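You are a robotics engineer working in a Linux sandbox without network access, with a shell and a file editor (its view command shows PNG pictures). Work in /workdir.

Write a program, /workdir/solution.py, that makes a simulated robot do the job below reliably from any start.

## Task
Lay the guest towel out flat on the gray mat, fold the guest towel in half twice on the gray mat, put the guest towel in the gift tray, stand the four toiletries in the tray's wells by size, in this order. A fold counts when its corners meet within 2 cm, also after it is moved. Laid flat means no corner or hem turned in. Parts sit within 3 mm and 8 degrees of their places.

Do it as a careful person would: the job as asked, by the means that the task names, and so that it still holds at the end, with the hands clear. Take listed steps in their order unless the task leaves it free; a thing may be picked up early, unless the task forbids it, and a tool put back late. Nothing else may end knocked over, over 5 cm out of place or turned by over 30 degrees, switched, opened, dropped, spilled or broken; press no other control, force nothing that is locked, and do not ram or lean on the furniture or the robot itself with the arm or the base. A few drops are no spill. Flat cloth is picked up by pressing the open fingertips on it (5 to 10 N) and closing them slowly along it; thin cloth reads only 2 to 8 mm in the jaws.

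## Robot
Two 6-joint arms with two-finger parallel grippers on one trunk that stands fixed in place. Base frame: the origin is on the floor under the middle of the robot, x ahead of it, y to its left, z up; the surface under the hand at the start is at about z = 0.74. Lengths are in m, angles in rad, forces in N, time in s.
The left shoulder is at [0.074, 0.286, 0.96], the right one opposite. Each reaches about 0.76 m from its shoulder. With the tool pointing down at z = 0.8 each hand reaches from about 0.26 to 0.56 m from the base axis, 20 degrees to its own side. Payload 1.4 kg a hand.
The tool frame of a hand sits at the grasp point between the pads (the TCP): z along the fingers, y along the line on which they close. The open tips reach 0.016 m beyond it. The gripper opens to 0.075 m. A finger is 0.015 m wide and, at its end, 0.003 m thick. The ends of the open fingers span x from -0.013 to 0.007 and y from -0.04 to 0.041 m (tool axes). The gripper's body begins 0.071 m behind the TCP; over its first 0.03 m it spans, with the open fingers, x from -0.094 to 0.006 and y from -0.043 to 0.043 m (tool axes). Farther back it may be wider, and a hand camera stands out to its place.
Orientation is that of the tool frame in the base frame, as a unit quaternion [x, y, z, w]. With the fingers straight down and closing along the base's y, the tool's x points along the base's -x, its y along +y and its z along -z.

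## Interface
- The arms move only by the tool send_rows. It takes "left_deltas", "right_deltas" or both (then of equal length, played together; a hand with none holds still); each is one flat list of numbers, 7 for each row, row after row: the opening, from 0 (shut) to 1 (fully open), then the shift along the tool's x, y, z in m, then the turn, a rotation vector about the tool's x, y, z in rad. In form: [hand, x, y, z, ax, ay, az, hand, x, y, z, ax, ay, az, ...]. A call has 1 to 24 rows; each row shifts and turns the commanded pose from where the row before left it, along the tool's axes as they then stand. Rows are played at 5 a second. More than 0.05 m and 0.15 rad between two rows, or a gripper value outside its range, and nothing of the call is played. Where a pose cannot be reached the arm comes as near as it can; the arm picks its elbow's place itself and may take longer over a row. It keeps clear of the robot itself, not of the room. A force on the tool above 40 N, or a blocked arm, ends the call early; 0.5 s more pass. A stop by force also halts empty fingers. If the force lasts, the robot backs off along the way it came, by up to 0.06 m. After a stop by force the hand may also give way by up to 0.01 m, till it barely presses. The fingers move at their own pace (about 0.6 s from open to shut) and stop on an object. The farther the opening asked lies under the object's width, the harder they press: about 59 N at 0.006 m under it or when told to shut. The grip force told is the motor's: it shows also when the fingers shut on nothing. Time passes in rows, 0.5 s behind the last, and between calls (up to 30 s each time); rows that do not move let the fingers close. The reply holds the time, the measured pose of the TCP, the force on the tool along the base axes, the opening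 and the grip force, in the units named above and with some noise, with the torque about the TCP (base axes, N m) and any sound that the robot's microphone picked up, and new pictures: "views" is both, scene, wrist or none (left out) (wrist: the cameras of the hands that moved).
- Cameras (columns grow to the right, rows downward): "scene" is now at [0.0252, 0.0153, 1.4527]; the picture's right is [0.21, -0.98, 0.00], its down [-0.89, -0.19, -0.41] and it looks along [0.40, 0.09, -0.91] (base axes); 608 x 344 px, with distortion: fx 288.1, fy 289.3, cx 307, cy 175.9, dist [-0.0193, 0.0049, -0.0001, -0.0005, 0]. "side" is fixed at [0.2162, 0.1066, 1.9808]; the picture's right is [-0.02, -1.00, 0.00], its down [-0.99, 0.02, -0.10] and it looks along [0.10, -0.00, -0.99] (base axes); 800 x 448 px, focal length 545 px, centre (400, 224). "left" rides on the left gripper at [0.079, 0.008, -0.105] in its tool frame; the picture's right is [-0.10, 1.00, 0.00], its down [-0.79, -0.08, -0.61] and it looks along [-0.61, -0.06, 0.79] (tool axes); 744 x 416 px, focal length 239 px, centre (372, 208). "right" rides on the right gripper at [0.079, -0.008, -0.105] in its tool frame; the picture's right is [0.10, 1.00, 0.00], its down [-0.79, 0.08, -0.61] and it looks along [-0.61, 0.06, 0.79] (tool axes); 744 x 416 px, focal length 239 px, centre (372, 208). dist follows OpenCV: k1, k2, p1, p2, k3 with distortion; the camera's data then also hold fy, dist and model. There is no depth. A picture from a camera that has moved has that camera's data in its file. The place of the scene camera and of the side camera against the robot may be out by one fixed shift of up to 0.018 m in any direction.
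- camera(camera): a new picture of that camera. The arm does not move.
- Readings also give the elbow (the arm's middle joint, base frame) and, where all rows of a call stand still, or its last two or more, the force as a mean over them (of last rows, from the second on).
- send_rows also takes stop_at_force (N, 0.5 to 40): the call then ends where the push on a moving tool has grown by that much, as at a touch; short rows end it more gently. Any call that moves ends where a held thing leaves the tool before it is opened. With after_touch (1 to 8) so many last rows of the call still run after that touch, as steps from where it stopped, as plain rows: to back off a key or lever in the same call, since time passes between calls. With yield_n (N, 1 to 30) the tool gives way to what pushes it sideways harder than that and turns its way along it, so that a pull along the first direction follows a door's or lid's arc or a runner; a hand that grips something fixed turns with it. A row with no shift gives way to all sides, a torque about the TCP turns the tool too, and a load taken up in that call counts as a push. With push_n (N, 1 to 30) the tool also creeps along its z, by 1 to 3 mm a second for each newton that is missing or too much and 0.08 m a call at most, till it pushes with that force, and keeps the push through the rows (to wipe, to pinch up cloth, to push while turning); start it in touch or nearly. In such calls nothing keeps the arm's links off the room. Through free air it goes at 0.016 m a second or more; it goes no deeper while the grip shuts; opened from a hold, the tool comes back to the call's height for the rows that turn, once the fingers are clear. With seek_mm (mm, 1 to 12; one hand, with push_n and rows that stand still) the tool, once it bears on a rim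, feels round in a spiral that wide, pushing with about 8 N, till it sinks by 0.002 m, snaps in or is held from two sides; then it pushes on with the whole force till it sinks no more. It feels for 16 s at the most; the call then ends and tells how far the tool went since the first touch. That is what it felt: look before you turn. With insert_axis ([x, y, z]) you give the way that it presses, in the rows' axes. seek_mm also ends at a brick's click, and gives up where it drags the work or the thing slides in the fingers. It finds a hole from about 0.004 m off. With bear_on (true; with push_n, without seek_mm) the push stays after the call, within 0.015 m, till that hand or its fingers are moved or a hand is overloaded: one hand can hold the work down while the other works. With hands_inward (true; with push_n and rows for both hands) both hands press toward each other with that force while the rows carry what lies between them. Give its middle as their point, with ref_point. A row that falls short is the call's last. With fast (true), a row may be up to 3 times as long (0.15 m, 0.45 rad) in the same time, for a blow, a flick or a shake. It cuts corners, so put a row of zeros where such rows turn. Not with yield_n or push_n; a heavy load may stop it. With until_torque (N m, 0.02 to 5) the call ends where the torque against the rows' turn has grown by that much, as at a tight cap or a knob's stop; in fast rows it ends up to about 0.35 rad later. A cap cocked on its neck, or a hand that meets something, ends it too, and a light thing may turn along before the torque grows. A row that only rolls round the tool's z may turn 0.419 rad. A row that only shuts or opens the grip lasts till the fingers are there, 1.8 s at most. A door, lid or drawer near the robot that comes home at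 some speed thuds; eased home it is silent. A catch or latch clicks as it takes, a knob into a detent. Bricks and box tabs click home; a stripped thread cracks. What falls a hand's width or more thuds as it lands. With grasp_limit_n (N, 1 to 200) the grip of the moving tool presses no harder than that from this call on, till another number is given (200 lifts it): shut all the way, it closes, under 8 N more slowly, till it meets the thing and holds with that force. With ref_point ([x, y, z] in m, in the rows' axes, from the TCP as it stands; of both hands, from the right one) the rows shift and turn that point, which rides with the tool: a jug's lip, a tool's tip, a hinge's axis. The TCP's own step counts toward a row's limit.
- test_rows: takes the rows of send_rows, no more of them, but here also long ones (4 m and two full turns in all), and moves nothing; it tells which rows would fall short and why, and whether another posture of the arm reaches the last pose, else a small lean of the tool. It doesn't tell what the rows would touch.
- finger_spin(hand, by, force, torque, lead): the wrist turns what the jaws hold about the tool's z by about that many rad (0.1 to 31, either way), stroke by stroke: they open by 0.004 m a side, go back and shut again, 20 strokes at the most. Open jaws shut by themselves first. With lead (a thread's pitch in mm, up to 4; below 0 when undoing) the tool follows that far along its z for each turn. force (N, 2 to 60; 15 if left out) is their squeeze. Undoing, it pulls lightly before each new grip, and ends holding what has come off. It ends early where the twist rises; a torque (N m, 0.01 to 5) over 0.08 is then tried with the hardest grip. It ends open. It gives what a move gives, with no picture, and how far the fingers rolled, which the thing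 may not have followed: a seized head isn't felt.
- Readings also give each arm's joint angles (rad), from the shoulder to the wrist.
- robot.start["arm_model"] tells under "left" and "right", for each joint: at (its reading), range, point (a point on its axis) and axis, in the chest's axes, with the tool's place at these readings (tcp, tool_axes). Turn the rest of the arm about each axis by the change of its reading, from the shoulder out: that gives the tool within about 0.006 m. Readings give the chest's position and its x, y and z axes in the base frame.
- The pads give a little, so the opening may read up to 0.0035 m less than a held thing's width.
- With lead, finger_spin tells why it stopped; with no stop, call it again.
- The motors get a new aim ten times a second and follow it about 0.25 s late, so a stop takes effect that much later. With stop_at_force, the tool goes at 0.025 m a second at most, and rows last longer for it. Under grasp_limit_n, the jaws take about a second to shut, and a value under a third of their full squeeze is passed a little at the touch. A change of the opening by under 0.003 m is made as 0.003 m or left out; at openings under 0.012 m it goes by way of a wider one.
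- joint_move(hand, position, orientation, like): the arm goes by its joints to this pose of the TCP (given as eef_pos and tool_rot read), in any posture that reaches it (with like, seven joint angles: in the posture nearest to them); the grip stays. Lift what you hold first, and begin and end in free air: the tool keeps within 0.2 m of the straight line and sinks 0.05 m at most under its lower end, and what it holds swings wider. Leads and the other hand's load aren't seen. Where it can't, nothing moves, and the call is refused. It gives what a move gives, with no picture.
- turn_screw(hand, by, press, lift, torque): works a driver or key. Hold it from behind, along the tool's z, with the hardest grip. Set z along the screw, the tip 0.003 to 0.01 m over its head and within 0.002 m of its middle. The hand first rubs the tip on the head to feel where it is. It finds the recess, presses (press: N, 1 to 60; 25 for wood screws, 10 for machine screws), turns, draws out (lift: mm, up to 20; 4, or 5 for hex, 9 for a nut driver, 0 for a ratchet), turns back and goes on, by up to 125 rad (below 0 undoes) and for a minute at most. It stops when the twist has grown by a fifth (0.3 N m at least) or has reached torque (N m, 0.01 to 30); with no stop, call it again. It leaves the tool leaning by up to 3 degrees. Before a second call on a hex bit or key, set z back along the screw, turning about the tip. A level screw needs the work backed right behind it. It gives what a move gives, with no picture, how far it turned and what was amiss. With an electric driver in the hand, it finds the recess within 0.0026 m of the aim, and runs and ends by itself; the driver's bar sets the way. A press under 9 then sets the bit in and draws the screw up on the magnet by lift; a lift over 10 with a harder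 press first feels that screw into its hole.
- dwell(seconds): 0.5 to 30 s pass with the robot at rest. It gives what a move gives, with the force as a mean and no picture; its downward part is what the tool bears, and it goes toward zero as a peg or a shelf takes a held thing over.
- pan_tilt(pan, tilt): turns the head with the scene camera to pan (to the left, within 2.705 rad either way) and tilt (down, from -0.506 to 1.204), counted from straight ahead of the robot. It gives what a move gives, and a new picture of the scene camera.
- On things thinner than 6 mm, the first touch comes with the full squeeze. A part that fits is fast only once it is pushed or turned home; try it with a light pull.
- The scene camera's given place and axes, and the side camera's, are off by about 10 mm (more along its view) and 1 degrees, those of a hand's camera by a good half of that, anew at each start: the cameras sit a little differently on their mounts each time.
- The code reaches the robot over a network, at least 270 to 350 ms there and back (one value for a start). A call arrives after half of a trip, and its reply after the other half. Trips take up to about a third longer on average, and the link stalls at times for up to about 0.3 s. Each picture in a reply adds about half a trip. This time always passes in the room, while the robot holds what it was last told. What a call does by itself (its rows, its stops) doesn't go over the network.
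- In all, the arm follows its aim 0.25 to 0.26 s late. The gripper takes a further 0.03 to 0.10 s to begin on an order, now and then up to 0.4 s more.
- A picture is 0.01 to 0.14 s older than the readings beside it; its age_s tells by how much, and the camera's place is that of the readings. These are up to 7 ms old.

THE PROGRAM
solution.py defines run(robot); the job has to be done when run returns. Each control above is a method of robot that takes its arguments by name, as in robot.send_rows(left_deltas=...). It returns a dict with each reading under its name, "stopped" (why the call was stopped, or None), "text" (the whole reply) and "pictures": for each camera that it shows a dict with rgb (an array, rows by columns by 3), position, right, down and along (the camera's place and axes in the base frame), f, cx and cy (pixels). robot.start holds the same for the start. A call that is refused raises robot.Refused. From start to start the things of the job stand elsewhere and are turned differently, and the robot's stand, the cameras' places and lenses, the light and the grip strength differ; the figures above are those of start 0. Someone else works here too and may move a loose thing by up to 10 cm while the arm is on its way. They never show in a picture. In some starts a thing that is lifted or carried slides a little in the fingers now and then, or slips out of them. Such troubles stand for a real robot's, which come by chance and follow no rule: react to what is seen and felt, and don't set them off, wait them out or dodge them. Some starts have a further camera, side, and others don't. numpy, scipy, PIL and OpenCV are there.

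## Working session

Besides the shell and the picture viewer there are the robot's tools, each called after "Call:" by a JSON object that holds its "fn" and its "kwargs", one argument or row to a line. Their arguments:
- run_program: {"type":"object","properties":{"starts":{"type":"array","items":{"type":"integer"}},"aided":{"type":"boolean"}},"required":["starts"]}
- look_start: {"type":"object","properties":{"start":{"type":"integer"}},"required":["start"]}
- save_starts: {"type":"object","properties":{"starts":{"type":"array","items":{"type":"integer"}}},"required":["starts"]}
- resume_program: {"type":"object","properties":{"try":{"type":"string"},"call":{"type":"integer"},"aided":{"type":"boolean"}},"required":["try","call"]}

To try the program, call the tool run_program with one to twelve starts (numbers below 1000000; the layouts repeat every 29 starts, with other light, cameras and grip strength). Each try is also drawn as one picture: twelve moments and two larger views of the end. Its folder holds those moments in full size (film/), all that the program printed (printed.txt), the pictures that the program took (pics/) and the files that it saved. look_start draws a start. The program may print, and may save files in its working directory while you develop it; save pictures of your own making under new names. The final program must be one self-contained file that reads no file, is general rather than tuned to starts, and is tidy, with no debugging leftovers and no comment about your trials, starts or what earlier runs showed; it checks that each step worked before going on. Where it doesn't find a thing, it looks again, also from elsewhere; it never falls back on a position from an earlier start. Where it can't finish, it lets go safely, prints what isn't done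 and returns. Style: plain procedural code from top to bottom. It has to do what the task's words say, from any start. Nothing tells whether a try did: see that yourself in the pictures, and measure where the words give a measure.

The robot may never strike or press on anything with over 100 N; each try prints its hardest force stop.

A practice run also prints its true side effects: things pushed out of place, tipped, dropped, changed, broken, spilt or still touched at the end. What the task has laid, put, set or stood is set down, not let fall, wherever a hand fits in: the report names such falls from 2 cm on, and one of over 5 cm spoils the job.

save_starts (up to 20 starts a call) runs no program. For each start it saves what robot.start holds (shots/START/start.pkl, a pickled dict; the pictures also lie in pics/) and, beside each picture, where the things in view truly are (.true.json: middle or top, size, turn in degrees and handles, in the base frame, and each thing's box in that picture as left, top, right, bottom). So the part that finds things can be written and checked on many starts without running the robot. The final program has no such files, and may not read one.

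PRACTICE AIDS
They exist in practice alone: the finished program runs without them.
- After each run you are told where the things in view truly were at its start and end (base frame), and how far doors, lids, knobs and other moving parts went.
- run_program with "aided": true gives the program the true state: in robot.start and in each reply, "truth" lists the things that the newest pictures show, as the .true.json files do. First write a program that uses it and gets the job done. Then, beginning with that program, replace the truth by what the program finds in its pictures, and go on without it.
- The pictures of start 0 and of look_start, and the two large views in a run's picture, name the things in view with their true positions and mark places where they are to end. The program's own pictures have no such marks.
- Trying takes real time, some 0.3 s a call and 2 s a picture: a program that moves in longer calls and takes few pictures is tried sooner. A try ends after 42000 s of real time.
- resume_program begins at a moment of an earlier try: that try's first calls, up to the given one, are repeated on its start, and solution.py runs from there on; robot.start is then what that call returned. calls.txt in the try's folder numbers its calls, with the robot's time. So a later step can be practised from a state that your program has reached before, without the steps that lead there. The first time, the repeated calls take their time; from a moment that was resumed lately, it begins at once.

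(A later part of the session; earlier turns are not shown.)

```bash
cd /workdir; ls; ls src tools; wc -l src/*.py; cat tools/build.sh; cat src/x21.py
```

```text
__pycache__
pics
runs
shots
sim
solution.py
src
start0
tmp
tools
src:
a_base.py
b_move.py
c_see.py
d_survey.py
dev.py
e_tray.py
f_hand.py
g_towel.py
h_cloth.py
i_fold.py
j_things.py
k_wells.py
l_main.py
old
x10.py
x11.py
x12.py
x13.py
x14.py
x15.py
x16.py
x17.py
x18.py
x19.py
x2.py
x20.py
x21.py
x3.py
x4.py
x5.py
x6.py
x7.py
x8.py
x9.py
xp.py

tools:
ac2.py
acts.py
all1.py
build.sh
c2.py
c4.py
cc.py
cl.py
cr.py
cs.py
d4.py
deltas.py
dg.py
env.py
ev.py
f1.py
f2.py
f2b.py
f2old.py
f3.py
fake.py
fake_resume.py
fl.py
gr.py
hz.py
inc.py
injaw.py
kin.py
lay.py
lg.py
lib0.py
lk.py
looks.py
montage.py
obl.py
ops.py
ov.py
peeks.py
pf.py
pinches.py
pk.py
plan.py
pool.py
pr.py
pv.py
rd.py
servo.py
steps.py
sub.py
summ.py
tr.py
undef.py
viz.py
wr.py
wt.py
   140 src/a_base.py
   121 src/b_move.py
   229 src/c_see.py
   147 src/d_survey.py
    76 src/dev.py
    87 src/e_tray.py
   155 src/f_hand.py
   198 src/g_towel.py
   600 src/h_cloth.py
   251 src/i_fold.py
   139 src/j_things.py
   340 src/k_wells.py
   184 src/l_main.py
    80 src/x10.py
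    23 src/x11.py
    65 src/x12.py
    52 src/x13.py
    49 src/x14.py
    58 src/x15.py
   100 src/x16.py
    36 src/x17.py
    28 src/x18.py
    40 src/x19.py
   107 src/x2.py
    28 src/x20.py
    28 src/x21.py
    63 src/x3.py
    69 src/x4.py
    21 src/x5.py
    33 src/x6.py
    37 src/x7.py
    13 src/x8.py
    25 src/x9.py
    25 src/xp.py
  3647 total
#!/bin/bash
cd /workdir; cat $(for n in "$@"; do echo src/$n.py; done) > solution.py; python -m py_compile solution.py && wc -l solution.py

DEV_VIEWS,DEV_SCENE,DEV_BOTH=None,None,None
V=dict(limit=6000,end=950,brush=0.024,slack=0.004,glide=0.003,flap1=dict(left=0.036,right=0.037),width1=0.138,meet1=0.025,
       squeeze=5.5,across2=-0.009,short2=0.012,meet2=0.036,
       inset3=0.03,depth3=0.06,cant3=0.75,force3=6.5,drag3=0.01,squeeze3=10,widen3=0.02,meet3=0.0,aside3=-0.011,yaw3=0.05)
COUNT={}
def now(): return state['reply']['time_s']
def fake(): return 'fake' in os.getcwd()
def spent(): return 1.01*(now()>V['end'])
def dev_stop(lies): return False
def dev_strip(): tw('fold1')
def dev_stack(found,corner,axes,cost): tw('peek'); log('stack',None if found is None else (np.round(corner+found[0]@axes,4).tolist(),round(float(found[1]),2)),axes.tolist(),round(cost,2))
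def dev_variant(stage):
    v=startno()//29%12; k=COUNT[stage]=COUNT.get(stage,v-1)+1
    if stage==1: V.update(slack=(0.004,-0.002)[(k+v//2)%2])
    if stage==3: V.update(depth3=(0.06,0.06,0.05)[k%3],inset3=(0.03,0.04,0.03)[k%3])
    if stage<4: log(V)
real_look_around,job=look_around,run
def look_around():
    if fake(): survey(); truth_solids(); return True
    ok=real_look_around(); log('survey',ok,state.get('mat'),state.get('tray'),true_thing('gift tray'),state['solids'].get('board')); state['late']=V['end']+60
    return ok
if 'fake' in os.getcwd():
    def take_stock(s): return s
def run(robot):
    try: job(Spy(robot))
    except Exception:
        import traceback; log('ERROR',traceback.format_exc()); print(traceback.format_exc()[-300:])
```

```bash
cd /workdir; cat src/l_main.py; cat src/dev.py
```

```text
# ---------------------------------------------------------------- the job

def look_around():
    """Learn how the robot stands, and where mat, tray, board and toiletries are; returns whether the mat and the tray showed."""
    if not any(survey() and state["tray"] is not None for _ in range(3)):
        return False
    note_tray(state["tray"])
    for view in other_views():
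        board = find_board(view, state["tray"])
        if board is not None:
            state["solids"]["board"] = board, BOARD_HALF, 0.0, BOARD_TOP
            break
    return True


def folded_outline(size, facing, thick):
    """The folded towel's rim, pose and half size, and whether it is a rectangle of about this size."""
    rim, _ = towel_outline(thick)
    pose, half = packet_pose(rim, facing)
    log("packet", pose, half, round(area(rim) / (4 * half.prod()), 2))
    return rim, pose, half, np.abs(half - size).max() < 0.016 and area(rim) > 3.3 * half.prod()


def stack_span(stack):
    """How far apart the corners that a look has shown lie; a top layer that isn't smooth may hide more."""
    return np.inf if stack is None or stack[1] < 0.8 else widest(stack[0])


def packet_stack(pose, half):
    return peek_at_stack(from_frame(half, pose), ray(pose[2] + np.array([0, np.pi / 2])), ground(pose[:2]) + 0.018)


def packet_home():
    """The pose at which the left hand opens the folded towel best."""
    place = state["place"]
    return np.append(from_frame([0.085, max(0.29 - place[1], -0.07)], place), place[2] - np.pi / 2)


def push_packet(pose, goal):
    if slide(pose[:2], goal[:2] - pose[:2], wrap(goal[2] - pose[2])):
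        state["open"] = goal[2]; state["expect"] = goal


def fold_once(lies):
    """Lay the towel flat and fold it in half. Like the steps that follow, this returns how the towel then lies."""
    take_stock(set())
    state["place"] = work_place()
    rim = lay_flat(lies)
    log("FLAT" if rim is not None else "NOT FLAT"); dev_variant(1)
    return "anyhow" if rim is None else "halved" if first_fold(rim) else "unhandy"


def fold_again():
    """Push the strip to where the left hand folds it best, check its corners, and fold it a second time."""
    place = state["place"]
    for pushed in (False, True):
        rim, _, _, regular = folded_outline(STRIP_HALF, place[2] - np.pi / 2, 0.008)
        dev_strip()
        near_left, near_right, far_right, far_left = corners = corners_of(rim)
        state["corners"] = far_left
        if not regular:
            return "askew"
        spare = MAT[1] - 0.012 - in_frame(corners, state["mat"])[:, 1].max()
        leftward = np.clip(max(0.2 - far_right[1], 0.06 - room_around(corners).min()), 0, 0.12)
        shift = from_frame([np.clip(-in_frame(near_left, place)[0], -0.04, 0.03), min(leftward, spare)], place) - place[:2]
        if pushed or length(shift) < 0.025:
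            break
        slide((near_left + far_left) / 2 + unit(far_right - far_left) * 0.06, shift)
    along = unit(far_right - far_left)
    for near, far, outward in ((near_right, far_right, along), (near_left, far_left, -along)) if spent() < 0.75 else ():
        stack = peek_at_stack(far, np.array([left_of(along), outward]), MAT_TOP + 0.009)
        log("STRIP", round(length(far - near), 4), round(stack_span(stack), 4))
        if length(far - near) > V["width1"] or stack is not None and stack_span(stack) > V["meet1"]:
            return "askew"
    state["open"] = heading(along); dev_variant(2)
    return "folded" if second_fold(rim) else "halved"


def check_fold():
    """See whether the corners meet on the mat; a top layer that falls short is first stroked out."""
    for stroked in (False, True):
        _, pose, half, regular = folded_outline(PACKET_HALF, state["open"], 0.016)
        tw("after stroke" if stroked else "fold2")
        state["corners"] = from_frame(half, pose)
        if not regular:
            return "halved"
        stack = packet_stack(pose, half)
        log("FOLD", round(stack_span(stack), 4), stack)
        if stack_span(stack) < V["meet2"] or spent() > 0.75:
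            return "ready"
        if stroked or stack_span(stack) > 0.04 or stack[0][0, 0] > stack[0][:, 0].max() - 0.012:
            break
        stroke("left", from_frame(half - [0.12, 0.028], pose), from_frame(half - [-0.005, 0.028], pose), 0.027)
    return "askew"


def put_in_tray():
    """Carry the folded towel into the tray; where it lies awkwardly for that, it is first pushed and turned on the mat."""
    take_stock(set()); dev_variant(3)
    for pushed in (False, True):
        rim, pose, half, regular = folded_outline(PACKET_HALF, state["open"], 0.016)
        if not regular:
            return "anyhow"
        if pushed: tw("after slide")
        options = landings(half, tray_poses(half), FLOOR)
        cost, hand, grip, end = plan_carry(pose, half, options)
        log("plan", round(cost, 2), round(options[0][0], 2))
        goal, better = (pose, cost) if pushed or cost < options[0][0] + 0.8 else handy_pose(pose, half, options)
        if better > cost - 0.4:
            break
        push_packet(pose, goal)
    state["expect"] = end["pose"]
    return "in the tray" if cost < 16 and carry_packet(rim, hand, grip, end) else "folded"


def check_in_tray():
    """See whether the towel lies within the tray's compartment with its corners together; if they aren't, take it out again."""
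    for pushed in (False, True):
        rim, pose, half, regular = folded_outline(PACKET_HALF, state["open"], 0.016)
        tw("after nudge" if pushed else "after tray")
        if not regular or ground(pose[:2]) < FLOOR:
            return "anyhow"
        local = in_frame(rim, state["tray"]) - COMPARTMENT
        low, high = np.percentile(local, [2, 98], axis=0)
        log("lies", in_frame(pose, state["expect"]), wrap(pose[2] - state["expect"][2]), low + COMPARTMENT_HALF, COMPARTMENT_HALF - high)
        out = np.maximum(high, -low) > COMPARTMENT_HALF + 0.004
        if pushed or not out.any():
            break
        slide(pose[:2], from_frame(-out.astype(float) * (low + high) / 2, state["tray"]) - state["tray"][:2])
    stack = packet_stack(pose, half)
    log("TRAY", round(stack_span(stack), 4), stack)
    if stack_span(stack) < V["meet3"]:
        return "done"
    if spent() > 0.75:
        return "uneven"
    goals = [packet_home() + change for change in ([0, 0, 0], [0.04, 0, -np.pi / 2], [0.04, -0.06, -np.pi / 2])]
    goals = [goal for goal in goals if room_around(goal[:2]) > 0.11] or goals[:1]
    cost, hand, grip, end = plan_carry(pose, half, landings(half, goals, MAT_TOP))
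    state["expect"] = end["pose"]
    state["corners"] = from_frame(half, end["pose"])
    return "anyhow" if cost > 16 else "askew" if carry_packet(rim, hand, grip, end) else "in the tray"


def fold_towel():
    """Work the towel from step to step, going back where one hasn't worked; returns how it lies in the end."""
    steps = {"halved": fold_again, "folded": check_fold, "ready": put_in_tray, "in the tray": check_in_tray}
    lies, passed = "heaped", []
    while lies not in ("done", "uneven") and spent() < 1:
        if dev_stop(lies): break
        if lies in steps and passed.count(lies) < 3:
            passed.append(lies)
            lies = steps[lies]()
        else:
            lies, passed = fold_once("askew" if lies in steps else lies), []
        log("STATE", lies)
        let_go()
    return lies


def do_job():
    """Do the steps in their order; returns what isn't done."""
    if not look_around():
        return "the mat or the tray wasn't found, so nothing is done"
    state["berth"] = 0.015
    lies = fold_towel()
    if lies not in ("done", "uneven"):
        return "the towel isn't folded and in the tray, and the toiletries aren't in their wells"
    state["berth"], state["solids"]["towel"] = 0.0, None
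    note_tray(state["tray"])
    undone = [f"the {name} isn't in its well" for name in stand_toiletries()]
    return ", ".join(["the folded towel's corners don't meet"] * (lies == "uneven") + undone)


def run(robot):
    begin(robot)
    try:
        undone = do_job()
    except (robot.Refused, LookupError) as trouble:
        undone = f"the job was given up ({trouble})"
    let_go()
    park(HANDS)
    print("Not done: " + undone if undone else "Done.")

# ---- DEV
import os, pickle, time as _time
np.set_printoptions(precision=4,suppress=True,linewidth=200)
def startno(): return int(os.getcwd().split('start')[-1].split('_')[0])
def log(*a):
    with open('log.txt','a') as f: print(f"[{state['reply']['time_s']:.0f}]" if state else '',*a,file=f)
class Spy:
    def __init__(s,robot):
        os.makedirs('pics',exist_ok=True); s.r=robot; s.start=robot.start; s.Refused=robot.Refused; s.seen=set(os.listdir('pics')); s.n=0; s.t0=_time.time(); s.truth=robot.start.get('truth'); s.known={}; s.note(s.truth)
        s.rec('start',{},robot.start,sorted(f for f in s.seen if f.endswith('png')))
    def note(s,t):
        for th in (t if isinstance(t,list) else t['things']) if t else []:
            if 'centre' in th: s.known[th['name']]=th
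    def rec(s,name,kw,r,files):
        d={k:v for k,v in r.items() if k!='pictures'}
        d['pictures']={c:{k:v for k,v in p.items() if k!='rgb'} for c,p in (r.get('pictures') or {}).items()}
        with open('trace.pkl','ab') as f: pickle.dump(dict(n=s.n,call=name,kw=kw,reply=d,files=files,real=_time.time()-s.t0,aim=dict(state.get('aim',{})),mount=dict(state.get('mount',{})),st={k:state.get(k) for k in ('error','head','cast','mat','mount','tray','solids','things')}),f)
    def __getattr__(s,name):
        fn=getattr(s.r,name)
        def call(**kw):
            r=fn(**kw); s.n+=1
            now=set(os.listdir('pics')); files=sorted(f for f in now-s.seen if f.endswith('png')); s.seen=now
            s.rec(name,kw,r,files)
            if r.get('truth'): s.truth=r['truth']; s.note(s.truth)
            hs=[h for h in HANDS if h+'_deltas' in kw]
            with open('log.txt','a') as f:
                print(f"  #{s.n} t={r.get('time_s')} real={_time.time()-s.t0:.0f} {name}",{k:(len(v)//7 if 'deltas' in k else v) for k,v in kw.items()},
                  *[f"{h[0]} {r[h+'_eef_pos']} F{r[h+'_ft_force']} w{r[h+'_grip_width']} g{r[h+'_finger_force']}" for h in hs if h+'_eef_pos' in r],(r.get('stopped') or '')[:90],['NOTE '+l[:170] for l in r['text'].split('\n') if 'out of reach' in l or 'leant' in l or 'sound' in l or 'thud' in l] or '',files,file=f)
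            return r
        return call
def true_thing(name): return state['robot'].known.get(name)
def tw(tag=''):
    T=true_thing('guest towel')
    if T is None: log(tag,'no towel'); return state.get('T')
    c=np.array(T['own_corners']); state['T']=c
    log(tag,'TOWEL',c.tolist(),'open',T['lies_open'],'top',T['top_z'],'edges',np.round(np.linalg.norm(c-np.roll(c,-1,0),axis=1),3),'diag',np.round(np.linalg.norm(c[:2]-c[2:],axis=1),3))
    return c
def truth_solids():
    t,b=true_thing('gift tray'),true_thing('black prep board')
    if t: state['tray']=np.array([*t['centre'][:2],np.radians(t['yaw'])]); state['solids'].update(tray_solids(state['tray']))
    state['solids']['board']=(np.array([*b['centre'][:2],np.radians(b['yaw']+90)]) if b else state['mat']+[-0.01,-0.28,0],BOARD_HALF,0,BOARD_TOP)
    for k in ['hand cream pot','bath salts tube','rose oil vial','balm stick']:
        t=true_thing(k)
        if t: state['solids'][k]=(np.array([*t['centre'][:2],0]),np.zeros(2),max(t['size'][:2])/2,t['foot_top_z'][1])
def next_job():
    import json,fcntl
    with open('/workdir/tmp/queue.json','r+') as f:
        fcntl.flock(f,fcntl.LOCK_EX); q=json.load(f); job=q.pop(0); f.seek(0); f.truncate(); json.dump(q,f)
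    return job
def restore(run):
    t=state['reply']['time_s']; tr=[]
    with open(f'/workdir/runs/{run}/trace.pkl','rb') as f:
        while True:
            try: tr.append(pickle.load(f))
            except EOFError: break
    k=min(range(len(tr)-1),key=lambda k:abs((tr[k]['reply'].get('time_s') or -9)-t))
    state.update({a:b for a,b in tr[k+1]['st'].items() if b is not None}); state['aim']=tr[k+1]['aim']
    state['sent']={h:reading_for(h,*state['aim'][h]) for h in HANDS}
    state['jaw']={h:(0.0 if grip_width(h)<0.015 else min(grip_width(h),JAW)) for h in HANDS}
    for e in tr[:k+1]: state['robot'].note(e['reply'].get('truth'))
    log('restored',run,tr[k]['n'],t,tr[k]['reply']['time_s'])
def play(legs,**k):
    return move({h:[l[h] for l in legs] for h in legs[0]},**k)
NAMES={'pot':'hand cream pot','tube':'bath salts tube','vial':'rose oil vial','balm':'balm stick'}
def off_truth(name,foot,axes):
    t=true_thing(NAMES[name])
    return 'no truth' if t is None else f"off {np.round((foot+axes[:,2]*TOILETRIES[name][4]/2-t['centre'])*1000,1)} tilt {np.degrees(np.arccos(min(axes[2,2],1))):.0f}/{t['tilt']}"
def truth_in_well(name):
    t,y=true_thing(NAMES[name]),true_thing('gift tray')
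    if t is None or y is None: return 'no truth'
    return f"TRUE {np.round((t['centre'][:2]-from_frame([WELL_LINE,WELLS[name][0]],np.array([*y['centre'][:2],np.radians(y['yaw'])])))*1000,1)} z {t['foot_top_z'][0]} tilt {t['tilt']}"
def true_pair(a,b):
    if state.get('T') is None: return '??'
    return ''.join('ABCD'[d.argmin()] if d.min()<0.02 else '-' for d in [length(state['T'][:,:2]-p) for p in (a,b)])
def dev_late(): return state['reply']['time_s']>state.get('late',1e9)
```

```bash
cd /workdir; cat src/h_cloth.py
```

```text
# ---------------------------------------------------------------- gripping cloth

DEPTH, INSET, LAYER = 0.026, 0.02, 0.0036
DICE = np.random.default_rng(0)
TURNS = np.stack(np.meshgrid(np.linspace(-1, 1, 9), np.arange(-18, 19) * 0.05, [0, 0.2, 0.45]), -1).reshape(-1, 3)


def clamp(edge_at, inward, side, depth=DEPTH, layers=1, play=0.3, floor=MAT_TOP):
    """A grip on an edge: one fingertip pins the cloth, on this side of the yaw, and the other scoops the edge up."""
    rise = LAYER * layers
    return dict(spot=edge_at + inward * depth, inward=inward, side=side, depth=depth, layers=layers, rise=rise, floor=floor,
                yaw=heading(inward) - side * np.pi / 2, tilt=0.0, play=play, kind="clamp", jaw=min(depth + 0.01 + 0.6 * rise, JAW))


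def landing(edge_at, inward, side, depth=DEPTH, layers=1, floor=MAT_TOP, play=0.3):
    """A grip as it sets its edge down: only the pinning fingertip touches."""
    return {**clamp(edge_at, inward, side, depth, layers, play, floor), "kind": "landing"}


def nip(outer, inward, side, jaw, floor):
    """A grip on all four layers from above: both fingertips draw them up into a ridge."""
    return {**clamp(outer, inward, side, jaw / 2, 4, 0.1, floor), "kind": "nip", "jaw": jaw}


def clamp_pose(grip, jaw, yaw, tilt, lean):
    """The fingertips' middle and the hand's angles when a grip has closed to this opening."""
    jaw = jaw * (grip["kind"] != "nip")
    cant = {"clamp": np.arcsin(grip["rise"] / max(jaw, 0.008 + 1.1 * grip["rise"])), "landing": -0.12, "nip": 0.0}[grip["kind"]] - lean
    place = grip["spot"] - grip["side"] * left_of(ray(yaw)) * jaw * np.cos(cant)[..., None] / 2
    height = grip["floor"] + grip["rise"] - jaw * np.sin(cant) / 2 + 0.005 * np.abs(np.sin(tilt))
    return at(place, height), np.stack([yaw, grip["side"] * cant, tilt], -1)


def clamp_step(grip, jaw, shift, rows=1):
    tip, angles = clamp_pose(grip, max(jaw, 0.004 + grip["rise"]), *grip["turn"])
    return tip_step(tip + shift, grip_axes(angles), jaw, rows)


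def fit_turn(hand, grip):
    """Choose the yaw, tilt and lean that reach and room allow for a grip; returns their cost."""
    def lack_of(turns):
        lack = 0.0
        for jaw in (grip["jaw"], 0.004 + grip["rise"]):
            tip, angles = clamp_pose(grip, jaw, *turns.T)
            axes = grip_axes(angles)
            pressed = tip - axes[..., 2] * TIP - UP * 0.006
            lack = lack + shortfall(hand, tip, axes, jaw) + np.maximum(0.5 - reach_margin(hand, pressed, axes) / 0.09, 0)
        return lack
    allowed = ((TURNS[:, 2] == 0) | (grip["kind"] == "landing")) & (np.abs(TURNS[:, 1]) < (0.31 if grip["layers"] > 2 else 1))
    changes = TURNS[allowed] * [grip["play"], 1, 1] - [0, grip["tilt"], 0]
    options = changes + [grip["yaw"], grip["tilt"], 0]
    grip["turn"], cost = cheapest(options, length(changes * [2, 1, 0.8]), lack_of)
    return cost


def holding(hand, least=0.0008):
    return state["jaw"][hand] == 0 and grip_width(hand) > least


def press(hand, force, rows, highest):
    """Let the fingertips sink till they bear on what is under them, which is hardly higher than this."""
    down = {"insert_axis": (-state["aim"][hand][1][2]).tolist()} if abs(aimed_angles(hand)[2]) > 0.15 else {}
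    for _ in range(3):
        move({hand: [step(rows=rows)]}, push_n=force, **down)
        if fingertip(hand)[2] < highest:
            break
    for _ in range(4):
        if state["reply"][hand + "_ft_force"][2] < 5:
            move({hand: [step(state["aim"][hand][0] - UP * 0.003), step(rows=2)]})


def lift_off(hand):
    move({hand: [step(state["aim"][hand][0] + UP * 0.02, rows=2), air_step(hand, aimed_tip(hand) + UP * 0.07, aimed_angles(hand), rows=2)]})


def slide(spot, shift, spin=0.0):
    """Press on the cloth with the open fingertips and push it along, turning it about them; returns whether they got there."""
    options, level = [], ground(spot) + 0.004
    for hand in HANDS:
        wish = np.array([(bearing(hand, spot) + bearing(hand, spot + shift) - spin) / 2, 0.0, 0.0])
        angles, cost = eased(hand, at(spot, level), wish, JAW)
        last, more = eased(hand, at(spot + shift, level), angles + [spin, 0, 0], JAW)
        options.append((cost + more + 3 * (abs(angles[1]) + abs(last[1])) + length(spot - arm_base(hand)), hand, angles, last))
    cost, hand, angles, last = min(options, key=lambda option: option[0])
    log("slide", hand, round(cost, 2), spot, shift, spin, angles, last)
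    park([other for other in HANDS if other != hand])
    if cost > 16 or not travel({hand: (at(spot, level + 0.055), angles)}, JAW):
        return False
    move({hand: [tip_step(at(spot, level + 0.03), grip_axes(angles), rows=3)]})
    press(hand, 6.5, 12, level + 0.018)
    log("pressed", fingertip(hand)[2] - level)
    there = move({hand: [tip_step(aimed_tip(hand) + at(shift, 0.0), grip_axes(last)), step(rows=2)]}, 0.012, push_n=6.5)
    lift_off(hand)
    return there


def take(grips, rim, squeeze=200):
    """Grip the cloth where it lies as the rim tells, scooping deeper with each try; returns whether the hands hold it."""
    park([h for h in HANDS if h not in grips and not holding(h)])
    for least in (0.0022, 0.0016, 0.0012):
        if max(fit_turn(h, grip) for h, grip in grips.items()) > 14:
            return False
        poses = {h: clamp_pose(grip, grip["jaw"], *grip["turn"]) for h, grip in grips.items()}
        if not travel({h: (tip + UP * 0.06, angles) for h, (tip, angles) in poses.items()}, JAW, "wrist"):
            return False
        shifts, over, closing = {}, {}, {}
        for hand, grip in grips.items():
            stack = grip["floor"] + grip["rise"] - ground(grip["spot"])
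            shifts[hand] = drift(seen(hand), rim, grip["spot"], 0.06 + 4 * stack, grip["floor"] + grip["rise"])
            log("drift", hand, shifts[hand], grip["turn"], grip["spot"])
            if shifts[hand] is None or fit_turn(hand, {**grip, "spot": grip["spot"] + shifts[hand]}) > 16:
                return False
            over[hand] = clamp_step(grip, grip["jaw"], at(shifts[hand], 0.007 + 0.65 * stack), 3)
        if not move({h: [leg] for h, leg in over.items()}):
            return False
        settle({h: leg[:2] for h, leg in over.items()}, 0.002, 2)
        for hand, grip in grips.items():
            level = grip["floor"] + grip["rise"]
            press(hand, grip.get("force", 6.5), 8 + int((level - ground(grip["spot"])) / 0.004), level + 0.02)
            tip, angles = poses[hand]
            log("down", hand, fingertip(hand) - tip - at(shifts[hand], 0.0), grip_angles(measured(hand)[1]), state["reply"][hand + "_ft_force"])
            ease = 0.001 - 0.002 * ramp(length(tip[:2] - arm_base(hand)), 0.22, 0.32) + 0.0015 * (state["reply"][hand + "_ft_force"][2] > 18)
            sunk = aimed_tip(hand) - tip + at(-0.008 * ray(angles[0]) * np.sin(angles[2]), ease)
            closing[hand] = [clamp_step(grip, jaw, sunk) for jaw in np.arange(grip["jaw"], 0.0085 + grip["rise"], -0.004)]
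            closing[hand] += [clamp_step(grip, 0.0, sunk + UP * 0.0003 * k) for k in range(4)]
        if grip["kind"] == "nip":
            move({hand: [step(jaw=0.026, rows=8)]}, push_n=8.0, grasp_limit_n=200)
            move({hand: [step(jaw=0.0, rows=3), step(rows=3)]}, views=DEV_VIEWS, grasp_limit_n=squeeze)
        else:
            for part, limit in ((slice(-4), 200), (slice(-4, None), squeeze)):
                move({h: legs[part] for h, legs in closing.items()}, grasp_limit_n=limit)
                if grip["layers"] > 2 and "force" in (state["reply"]["stopped"] or ""):
                    return False
        for hand, grip in grips.items():
            if state["jaw"][hand] > 0 or state["reply"][hand + "_finger_force"] < min(25, 0.6 * squeeze):
                move({hand: [step(jaw=0.0), step(rows=2)]})
                log("squeeze", state["reply"][hand + "_finger_force"])
            log("closed", hand, fingertip(hand) - clamp_pose(grip, 0.004 + grip["rise"], *grip["turn"])[0] - at(shifts[hand], 0.0), grip_width(hand), state["reply"][hand + "_ft_force"])
            if holding(hand, least):
                grip["spot"] = grip["spot"] + shifts[hand]
            else:
                move({hand: [step(jaw=grip["jaw"], rows=4)]})
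                grip["rise"] += 0.0018
        grips = {h: grip for h, grip in grips.items() if not holding(h)}
        if not grips:
            return True
    return False


def carry(tracks, speed=0.035, views=None):
    """Lead gripping hands along their tracks (fingertip place and wished angles); returns whether they still hold."""
    paths, before = {h: [] for h in tracks}, {h: (aimed_tip(h), aimed_angles(h)) for h in tracks}
    for stops in zip(*tracks.values()):
        after = {h: (tip, unwound(h, tip, wish)) for h, (tip, wish) in zip(tracks, stops)}
        count = 1 + int(max(length(after[h][0] - before[h][0]) for h in tracks) / (2.01 * speed + 0.02))
        for hand in tracks:
            paths[hand] += [air_step(hand, *(a + (b - a) * k / count for a, b in zip(before[hand], after[hand])))
                            for k in range(1, count + 1)]
        before = after
    return move(paths, speed, views) and all(holding(h) for h in tracks)


def hover(grip, back, height, cant):
    """A track's stop over a grip's place, so far toward the cloth's body, with the fingers leaning that way."""
    yaw, tilt, lean = grip["turn"]
    return at(grip["spot"] + grip["inward"] * back, grip["floor"] + height), (yaw, grip["side"] * (cant - 1.5 * lean), tilt)


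def laying(grip, hang, drag):
    """The track that brushes hanging cloth down, so that it lies flat behind its edge when that has come to a grip's place."""
    stops = [(hang + drag + 0.01, hang + 0.04, 0.15), (hang + drag - 0.025, hang, 0.25),
             (hang + drag - 0.08, hang - 0.045, 0.3), (0.025, 0.028 + grip["rise"], 0.3)]
    return [hover(grip, *stop) for stop in stops]


def steady_tilt(hand, grip, track_of):
    """Give a grip the tilt that also serves the track that goes with it; returns what the two cost."""
    fit_turn(hand, grip)
    grip["tilt"] = grip["turn"][1]
    for tip, (yaw, cant, _) in track_of(grip):
        grip["tilt"] = eased(hand, tip, (yaw, cant, grip["tilt"]), 0.008)[0][2]
    cost = fit_turn(hand, grip)
    return cost + 0.5 * abs(grip["turn"][1]) + max(eased(hand, tip, wish, 0.008)[1] for tip, wish in track_of(grip))


def poise(grips, height=0.012):
    """Bring the held edges to rest so high over their places, in the posture in which they are set down."""
    over = {h: clamp_step(grip, 0.0, UP * height, 2) for h, grip in grips.items()}
    move({h: [leg] for h, leg in over.items()})
    settle({h: leg[:2] for h, leg in over.items()})


def set_down(grips, height=0.012, brush=0.0):
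    """From their poise: pin the held edges, let them unroll, brush over them so far, and lift the hands off."""
    paths = {}
    for hand, grip in grips.items():
        (aim_p, aim_R), (p, R, _, _) = state["aim"][hand], clamp_step(grip, 0.0, UP * height)
        log("set", hand, measured(hand)[0] - p, grip["spot"], grip["turn"])
        off, twist = aim_p - p + UP * (0.001 * max(state["reply"][hand + "_ft_force"][2] - 18, 0) - 0.002), aim_R @ R.T
        legs = [clamp_step(grip, 0.0, off, 4)]
        legs += [clamp_step(grip, jaw, off) for jaw in np.linspace(0.008 + grip["rise"], grip["jaw"], 8)]
        legs += [clamp_step(grip, grip["jaw"], off + UP * z, 2) for z in (0.0, V["brush"])]
        tip, angles = clamp_pose(grip, grip["jaw"], *grip["turn"])
        tip = tip + off - at(grip["inward"] * brush, 0.0)
        paths[hand] = [step(p, twist @ R, jaw, rows) for p, R, jaw, rows in legs]
        paths[hand] += [air_step(hand, tip + UP * z, angles, grip["jaw"], rows) for z, rows in ((V["brush"], 1 + int(brush / 0.01)), (0.04, 2), (0.07, 2))]
    move(paths)


def way_out(end, slope):
    """How far fingers that rise at a slope have to go back till the edge that they held has slid off."""
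    return (end["depth"] + 0.028) / np.hypot(1, slope)


def slip_out(hand, end, drop, slope, widen):
    """Lower the slanted fingers so far, raise the upper one, and draw them out from under the edge that they hold."""
    p, R = state["aim"][hand]
    log("slip", fingertip(hand) - at(end["spot"], end["floor"]), grip_angles(measured(hand)[1]), grip_width(hand))
    jaw = max(grip_width(hand) + widen, 0.028)
    loose = p - UP * drop + R[:, 1] * np.sign(R[2, 1]) * (jaw - grip_width(hand)) / 2
    move({hand: [step(p - UP * drop, rows=3), step(loose, jaw=jaw, rows=3), step(rows=2)]}, views=DEV_VIEWS)
    tw("opened")
    p = loose + at(-end["inward"], slope) * way_out(end, slope)
    move({hand: [step(p, rows=9), air_step(hand, p + R[:, 2] * TIP + UP * 0.05, aimed_angles(hand) * [1, 0.5, 1], jaw + 0.02, 3)]})


def stroke(hand, start, end, height):
    """Draw the trailing fingertips from one place to another, just above the cloth, which pushes humps out of it."""
    lying = landing(end, unit(start - end), 1 if np.cos(heading(end - start) + np.pi / 2 - bearing(hand, end)) > 0 else -1, 0.0)
    lying["turn"] = np.array([lying["yaw"], 0.0, 0.0])
    run = length(start - end)
    if travel({hand: hover(lying, run, height + 0.035, 0.3)}, 0.008):
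        over = air_step(hand, *hover(lying, run, height + 0.008, 0.3), rows=3)
        move({hand: [over]})
        settle({hand: over[:2]})
        move({hand: [air_step(hand, *hover(lying, back, height, 0.3), rows=2) for back in np.linspace(run, 0, 5)]})
        log("stroked", fingertip(hand)[2] - MAT_TOP)
        move({hand: [air_step(hand, *hover(lying, 0.0, height + 0.05, 0.15))]})


def open_hands(hands):
    for hand in hands:
        if state["jaw"][hand] < 0.025:
            move({hand: [air_step(hand, aimed_tip(hand) + UP * z, aimed_angles(hand), 0.04, 3) for z in (0.0, 0.06)]})


def let_go():
    """Trail whatever cloth the hands hold down onto the mat, and open them."""
    held = [h for h in HANDS if holding(h) and aimed_tip(h)[2] > 0.82]
    open_hands([h for h in HANDS if h not in held])
    if held:
        park([h for h in HANDS if h not in held])
        first = {"left": 0.15 if len(held) > 1 else -0.03, "right": -0.15 if len(held) > 1 else -0.08}
        carry({h: [(at(from_frame(stop, state["place"]), z), aimed_angles(h) * [1, 0, 0])
                   for stop, z in (([0.14, first[h]], 0.95), ([0.02, SIDE[h] * 0.15], 0.77))] for h in held})
        open_hands(held)


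# ---------------------------------------------------------------- laying the towel flat

def room_around(points):
    """How far these places on the mat are from all that stands on it."""
    return np.min([box_distance(in_frame(points, pose), half) - rounding for pose, half, rounding, _ in state["solids"].values()], 0)


def work_place():
    """Where the flat towel lies best for both hands: the middle of its near hem, and the heading across it."""
    mat, options = state["mat"], []
    near, edges = max(0.014 - MAT[0], 0.255 - mat[0]), box_points([0, -LONG / 2, 0], [SHORT, LONG / 2, 0], (9, 9, 1))[:, :2]
< truncated lines 271-346 >
... top = from_frame([0.13, LONG / 2 + 0.07], state["place"])
    anchor = anchor_for(middle if low else top)
    end = landing(from_frame([INSET, 0.0], anchor), left_of(ray(anchor[2])), -grip["side"] if low else 1, play=0.9)
    log("anchor", anchor, anchor[:2] - middle, fit_turn("left", end), end["turn"])
    start, first, last = aimed_tip("left")[:2], aimed_angles("left")[0], unwound("left", end["spot"], end["turn"])[0]
    if low:
        out, over = middle[0] + 0.09, min(anchor[1], middle[1] - 0.28)
        stops = [((start + [out, start[1] - 0.03]) / 2, 0.075), ([out, start[1] - 0.04], 0.1), ([out - 0.01, (start[1] + over) / 2 - 0.03], 0.1),
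                 ([out - 0.04, over], 0.1), (from_frame([0.05, -0.005], anchor), 0.08)]
        yaws = np.linspace(first, last, 6)
    else:
        stops = [(start + (top - start) * run, z) for run, z in ((0.2, 0.14), (0.5, 0.26), (0.8, 0.37))] + [(top, 0.46)] * 6
        stops += [(top + (end["spot"] - top) * run, z) for run, z in ((0.06, 0.405), (0.26, 0.305), (0.55, 0.18), (0.85, 0.07))]
        yaws = [first, (first + bearing("left", start)) / 2] + [bearing("left", xy) for xy, _ in stops[1:-1]] + [last]
    track = [(at(xy, CLOTH_TOP + z), (yaw, 0.0, 3.2 * max(z - 0.11, 0))) for (xy, z), yaw in zip([(start, 0.035)] + stops, yaws)]
    if not carry({"left": track + [hover(end, 0.01, 0.025, 0.2)]}, 0.03):
        return None
    move({"left": [clamp_step(end, 0.0, UP * 0.012, 3)]})
    set_down({"left": end})
    return anchor[:2]


def hem_pairs(rim, shown, corner):
    """Pairs of the rim's tips, in the rim's order, each with a doubt that they end a long hem.

    Where a corner is known to lie, its hems may still be gathered into pleats."""
    found, pairs = tips(rim, shown), []

    def run(a, b):
        return (b["index"] - a["index"]) % len(rim) * 0.002

    def short_hem(a, b):
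        square = max(a["angle"], b["angle"]) < 1.95
        return square and 0.2 < length(b["at"] - a["at"]) < SHORT + 0.01 and 0.225 < run(a, b) < SHORT + 0.028 and bow(rim, a["at"], b["at"]) < 0.03
    for a in found:
        for b in found:
            chord = b["at"] - a["at"]
            known = corner is not None and min(length(tip["at"] - corner) for tip in (a, b)) < 0.07
            if 0.13 < length(chord) < LONG + 0.07 and run(a, b) < 0.5 and (known or not short_hem(a, b)):
                beside = any(short_hem(c, a) or short_hem(b, c) for c in found)
                doubt = 4 * sum(max(tip["angle"] - 1.85, 0) for tip in (a, b)) - 0.7 * beside + (-0.5 if known else 0.9 * (corner is not None))
                doubt += (3 if known else 6 if beside else 20) * max(0.3 - run(a, b), 0)
                doubt += 12 * max(run(a, b) - 0.41, 0) + 15 * max(length(chord) - LONG, 0)
                aligned = a["on"] @ unit(chord), -b["back"] @ unit(chord)
                doubt += 4 * (1 - max(aligned))
                doubt += sum(4 * max(2.1 - c["angle"], 0) for c in found if 0 < run(a, c) < run(a, b))
                bulge = ((a["at"] - np.roll(rim, -a["index"], 0)[:int(run(a, b) / 0.002)]) @ left_of(unit(chord))).max()
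                crossing = min(aligned) > 0.96 and max(a["angle"], b["angle"]) < 1.9 and 0.315 < length(chord) < LONG + 0.01
                pairs.append((min(doubt + 25 * max(bulge - 0.05, 0), 0.6 if crossing else np.inf), a, b))
    return pairs


def diagonals(rim, shown, corner):
    """Like hem_pairs, for the ends of a towel that has been trailed out by a corner. Spread by these, it shows its other corners."""
    ends = sorted(tips(rim, shown), key=lambda tip: length(tip["at"] - corner))
    if len(ends) < 2 or length(ends[0]["at"] - corner) > 0.07 or length(ends[0]["at"] - ends[-1]["at"]) < 0.345:
        return []
    return [(-0.4 * ramp(length(a["at"] - b["at"]), 0.36, 0.41), a, b) for a, b in ((ends[0], ends[-1]), (ends[-1], ends[0]))]


def lean_apart(grips):
    """Lean hands that work close together away from each other."""
    for hand, other in (HANDS, HANDS[::-1]):
        across = grips[other]["spot"] - grips[hand]["spot"]
        grips[hand]["tilt"] = np.sign(across @ ray(grips[hand]["yaw"])) * np.clip((0.25 - length(across)) / 0.16, 0, 0.4)


def hem_grips(rim, a, b, near, inset, tucked):
    """Grips for both hands on the hem between two tips.

    What a straight hem lacks in length may be tucked in at one hand's end; that hand grips past the tuck, so that it falls open."""
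    straight, tuck, grips = bow(rim, a["at"], b["at"]) < 0.025, LONG - length(a["at"] - b["at"]), {}
    for hand, tip in (("right", b if near else a), ("left", a if near else b)):
        past = straight and hand == tucked and 0.03 < tuck < 0.085
        wide = straight and tuck < (0.03 if tucked else 0.04) and (tip["angle"] < 1.62 or hand == "right")
        grips[hand] = corner_clamp(tip, tip is a, -1 if near else 1, min(tuck + 0.022, 0.085) if past else inset if wide else INSET)
        grips[hand]["tuck"] = tuck * past
    if any(grip["tuck"] for grip in grips.values()):
        lean_apart(grips)
    return grips


def helpful_shift(rim, grips):
    """A shift of the towel that brings grips within the hands' reach and room, or None."""
    shifts = np.array([[0, 5], [0, -5], [-5, 0], [4, 0], [-4, 6], [-4, -6], [4, 6], [0, 10], [0, -10], [-9, 0], [-7, 9], [-7, -9]]) / 100
    for shift in shifts:
        if room_around(rim + shift).min() > min(room_around(rim).min(), 0.03) - 0.002 and (rim + shift)[:, 0].min() > 0.2:
            if all(fit_turn(h, {**grip, "spot": grip["spot"] + 0.8 * shift}) < 5 for h, grip in grips.items()):
                return shift
    return None


def long_hem(rim, pairs, far_doubt, inset, tucked):
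    """Grips for both hands on the least doubtful pair of tips, or None, and the shift that the towel needs for them.

    A far doubt below zero doubts near hems."""
    pairs = [(doubt + max(far_doubt * np.sign(b["at"][1] - a["at"][1]), 0), a, b) for doubt, a, b in pairs]
    beyond = []
    for doubt, a, b in sorted((pair for pair in pairs if pair[0] < max(1.5, far_doubt - 0.5)), key=lambda pair: pair[0])[:4]:
        run = unit(b["at"] - a["at"])[1]
        for near in [run < 0] + [run >= 0] * int(abs(run) < 0.45):
            grips = hem_grips(rim, a, b, near, inset, tucked)
            cost = sum(fit_turn(h, grip) for h, grip in grips.items())
            log("pair", true_pair(a["at"], b["at"]), round(doubt, 2), round(cost, 2), length(a["at"] - b["at"]), [g["inset"] for g in grips.values()], a["angle"], b["angle"])
            if cost < 11.2:
                return grips, None
            beyond.append(grips)
    for grips in beyond[:2]:
        shift = helpful_shift(rim, grips)
        if shift is not None:
            return grips, shift
    return None, None


def draw_along(rim, shift):
    """Shift a crumpled towel by its leading side, so that the rest follows."""
    spots, within = depths(rim)
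    offsets = spots - rim.mean(0)
    slide(spots[np.argmax(offsets @ unit(shift) - 0.5 * np.abs(offsets @ left_of(unit(shift))) + 4 * np.minimum(within, 0.035)
                          - 2 * np.maximum(0.27 - spots[:, 0] - min(shift[0], 0), 0) + 2 * np.minimum(room_around(spots + shift), 0.06))], shift)


def take_anew(hand, grips):
    """Find a corner that has shifted in the hand's own picture, and grip it there."""
    grip = grips[hand]
    if not travel({hand: (at(grip["spot"], 0.82), grip["turn"] * [1, 0, 0] + [0, 0, grip["turn"][1]])}, JAW, "wrist"):
        return False
    rim, shown = outline(seen(hand), grip["corner"], 0.11, 0.002)
    near = [] if rim is None else [tip for tip in tips(rim, shown) if length(tip["at"] - grip["corner"]) < 0.06]
    log("anew", hand, len(near))
    if near:
        grip.update(corner_clamp(min(near, key=lambda tip: tip["angle"]), grip["onward"], grip["side"], grip["inset"]), tilt=grip["tilt"])
    return bool(near) and take({hand: grip}, rim)


def take_both(grips, rim):
    """Grip a hem with both hands; where its ends lie close, the left one first draws its end out of the right one's way."""
    def taken(hands):
        return take({h: grips[h] for h in hands}, rim) or all(holding(h) or take_anew(h, grips) for h in hands)
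    apart = grips["left"]["spot"] - grips["right"]["spot"]
    if length(apart) > 0.25 or any(grip["tuck"] for grip in grips.values()):
        return taken(HANDS)
    if not taken(["left"]):
        return False
    tip, angles = aimed_tip("left"), aimed_angles("left") * [1, 0, 1]
    aside = np.maximum(tip[:2] + unit(unit(apart) + [0, 1]) * (0.27 - length(apart)), [min(tip[0], state["place"][0]), -1])
    return carry({"left": [(tip + UP * 0.025, angles), (at(aside, 0.79), angles)]}, 0.03) and taken(["right"])


def spread(held, slack):
    """With a long hem in both hands: hang the towel, draw the hem taut, and lay the towel down toward the robot.

    Laid slack, it keeps its far hem within reach."""
    place, hang, lifts = state["place"], SHORT - DEPTH, {}
    sideways = {h: SIDE[h] * (LONG / 2 - grip["inset"] - grip["tuck"] - 0.001) for h, grip in held.items()}
    for hand, grip in held.items():
        start, first = aimed_tip(hand), aimed_angles(hand) * [1, 0, 1]
        top, wish = from_frame([0.1, sideways[hand] - SIDE[hand] * 0.018], place), np.array([place[2] + np.pi / 2, 0, first[2]])
        lifts[hand] = [(at(start[:2] + (top - start[:2]) * run - grip["inward"] * back, max(MAT_TOP + z, start[2])), first + (wish - first) * run)
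                       for run, back, z in ((0.0, 0.01, 0.025), (0.4, 0.035, 0.07), (0.8, 0.02, 0.18), (1, 0.0, 0.29), (1, 0.0, 0.29))]
    if not carry(lifts, 0.035, DEV_SCENE):
        return False
    sideways = {h: sideways[h] - SIDE[h] * 0.018 for h in HANDS}
    for stage in range(7):
        if stage:
            sideways = {h: sideways[h] + (SIDE[h] * 0.009 if stage < 3 else 0.018 * (h == "left")) for h in HANDS}
            move({h: [air_step(h, at(from_frame([0.1, sideways[h]], place), lift[-1][0][2]), lift[-1][1], rows=2), step()]
                  for h, lift in lifts.items()})
        lacking = sideways["left"] - sideways["right"] - length(fingertip("left") - fingertip("right"))
        log("stretch", stage, lacking)
        if lacking > (0.014 if stage < 2 else 0.008) or not all(holding(h) for h in HANDS):
            sideways = {h: sideways[h] - SIDE[h] * max(lacking / 2 - 0.003, 0) for h in HANDS}
            break
    tw("hung1")
    grips = {h: landing(from_frame([0.0, sideways[h]], place), ray(place[2]), -1) for h in HANDS}
    lean_apart(grips)
    for drag in (-0.07,) if slack else (0.05, 0.035, 0.02, 0.005):
        costs = [steady_tilt(h, grip, lambda grip: laying(grip, hang, drag)) for h, grip in grips.items()]
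        if max(costs) < 10:
            break
    log("spread", lacking, drag, costs, [g["turn"] for g in grips.values()])
    tracks = {h: laying(grip, hang, drag) for h, grip in grips.items()}
    if not carry({h: track[:1] * 4 + track[1:] for h, track in tracks.items()}, 0.028):
        return False
    poise(grips)
    set_down(grips)
    return True


def lay_flat(lies):
    """Open the towel out until it lies flat at the work place; returns its rim, or None.

    It lies "heaped" as at the start, "askew" after a fold that hasn't worked, "unhandy" for the first fold, or "anyhow"."""
    best, spreads, stalled, swings, shifts, misses, corner, slack = 0.0, 0, 0, 0, 0, 0, None, False
    for attempt in range(45):
        rim, shown = towel_outline()
        tw("look")
        uneven, opened, middle = unevenness(rim, shown, np.array([SHORT, LONG])), area(rim) / (LONG * SHORT), rim.mean(0)
        astray = np.abs(in_frame(middle, state["place"]) - [SHORT / 2, 0]).max()
        log("uneven", uneven, opened, lies, spreads, stalled, round(astray, 3))
        on_mat = box_distance(in_frame(rim, state["mat"]), MAT).max() < 0.002
        if uneven.max() < 1 and astray < 0.04 and on_mat and (attempt or lies != "unhandy"):
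            return rim
        if spent() > 1:
            break
        if misses > 2 or (room_around(rim) < -0.005).mean() > 0.35:
            fetch(rim)
            let_go()
            lies, misses, corner = "anyhow", 0, None
            continue
        if lies == "heaped" and not attempt:
            anchor = anchor_for(middle)[:2]
            crowded = max(0.3 - length(anchor - middle), 0) + max(0.055 - room_around(anchor), 0)
            if crowded > 0.02:
                slide(middle, ray(state["place"][2] + np.pi / 2) * min(crowded + 0.01, 0.09))
                continue
        if opened > best + 0.03:
            best, stalled = opened, 0
        if spreads:
            far_doubt = -0.8 if stalled % 2 or opened < 0.66 and not stalled else 0.5
        else:
            far_doubt = 3.0 if lies == "heaped" and swings == 1 else 0.3
        pairs = hem_pairs(rim, shown, corner)
        if corner is not None and (lies != "heaped" or swings > 1):
            pairs = [(doubt + 20 * max(0.3 - length(a["at"] - b["at"]), 0), a, b) for doubt, a, b in pairs] + diagonals(rim, shown, corner)
        promising = opened > (0.31 if swings or lies == "anyhow" else 0.68) and stalled < 1 + 3 * ramp(best, 0.5, 0.9)
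        tucked = (None, "right", "right", "left", "right", "left")[min(spreads, 4 + spreads % 2)]
        grips, shift = long_hem(rim, pairs, far_doubt, 0.045 + 0.02 * (stalled > 1), tucked) if promising else (None, None)
        if shift is not None and shifts < 2:
            draw_along(rim, shift)
            shifts, corner = shifts + 1, None if corner is None else corner + shift
            continue
        if grips and shift is None:
            slack = not slack and stalled % 2 == 1 and opened > 0.7 and all(grip["side"] < 0 and not grip["tuck"] for grip in grips.values())
            log("slack", slack)
            done = take_both(grips, rim) and spread(grips, slack)
            spreads, stalled, corner = spreads + done, stalled + (not (slack and done)), None if done or stalled else corner
            if not done and holding("left") and not holding("right") and aimed_tip("left")[2] > 0.82:
                log("LOST")
                open_hands(["right"])
                park(["right"])
                corner = swing(grips["left"], middle, False)
                best, spreads, swings = 0.0, 0, swings + 1
        else:
            if lies == "askew" and not swings:
                grip = free_corner(rim, shown, state["corners"], 14, 0.7 * misses)
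            else:
                grip = free_corner(rim, shown, middle if corner is None else corner, -8, 0.7 * (attempt > 1))
            corner = swing(grip, middle, lies == "heaped" and not swings) if grip and take({"left": grip}, rim) else None
            done = corner is not None
            best, spreads, swings = 0.0, 0, swings + done
        shifts, misses = 0, 0 if done else misses + 1
        if not done: log("MISS")
        let_go()
    return None
```

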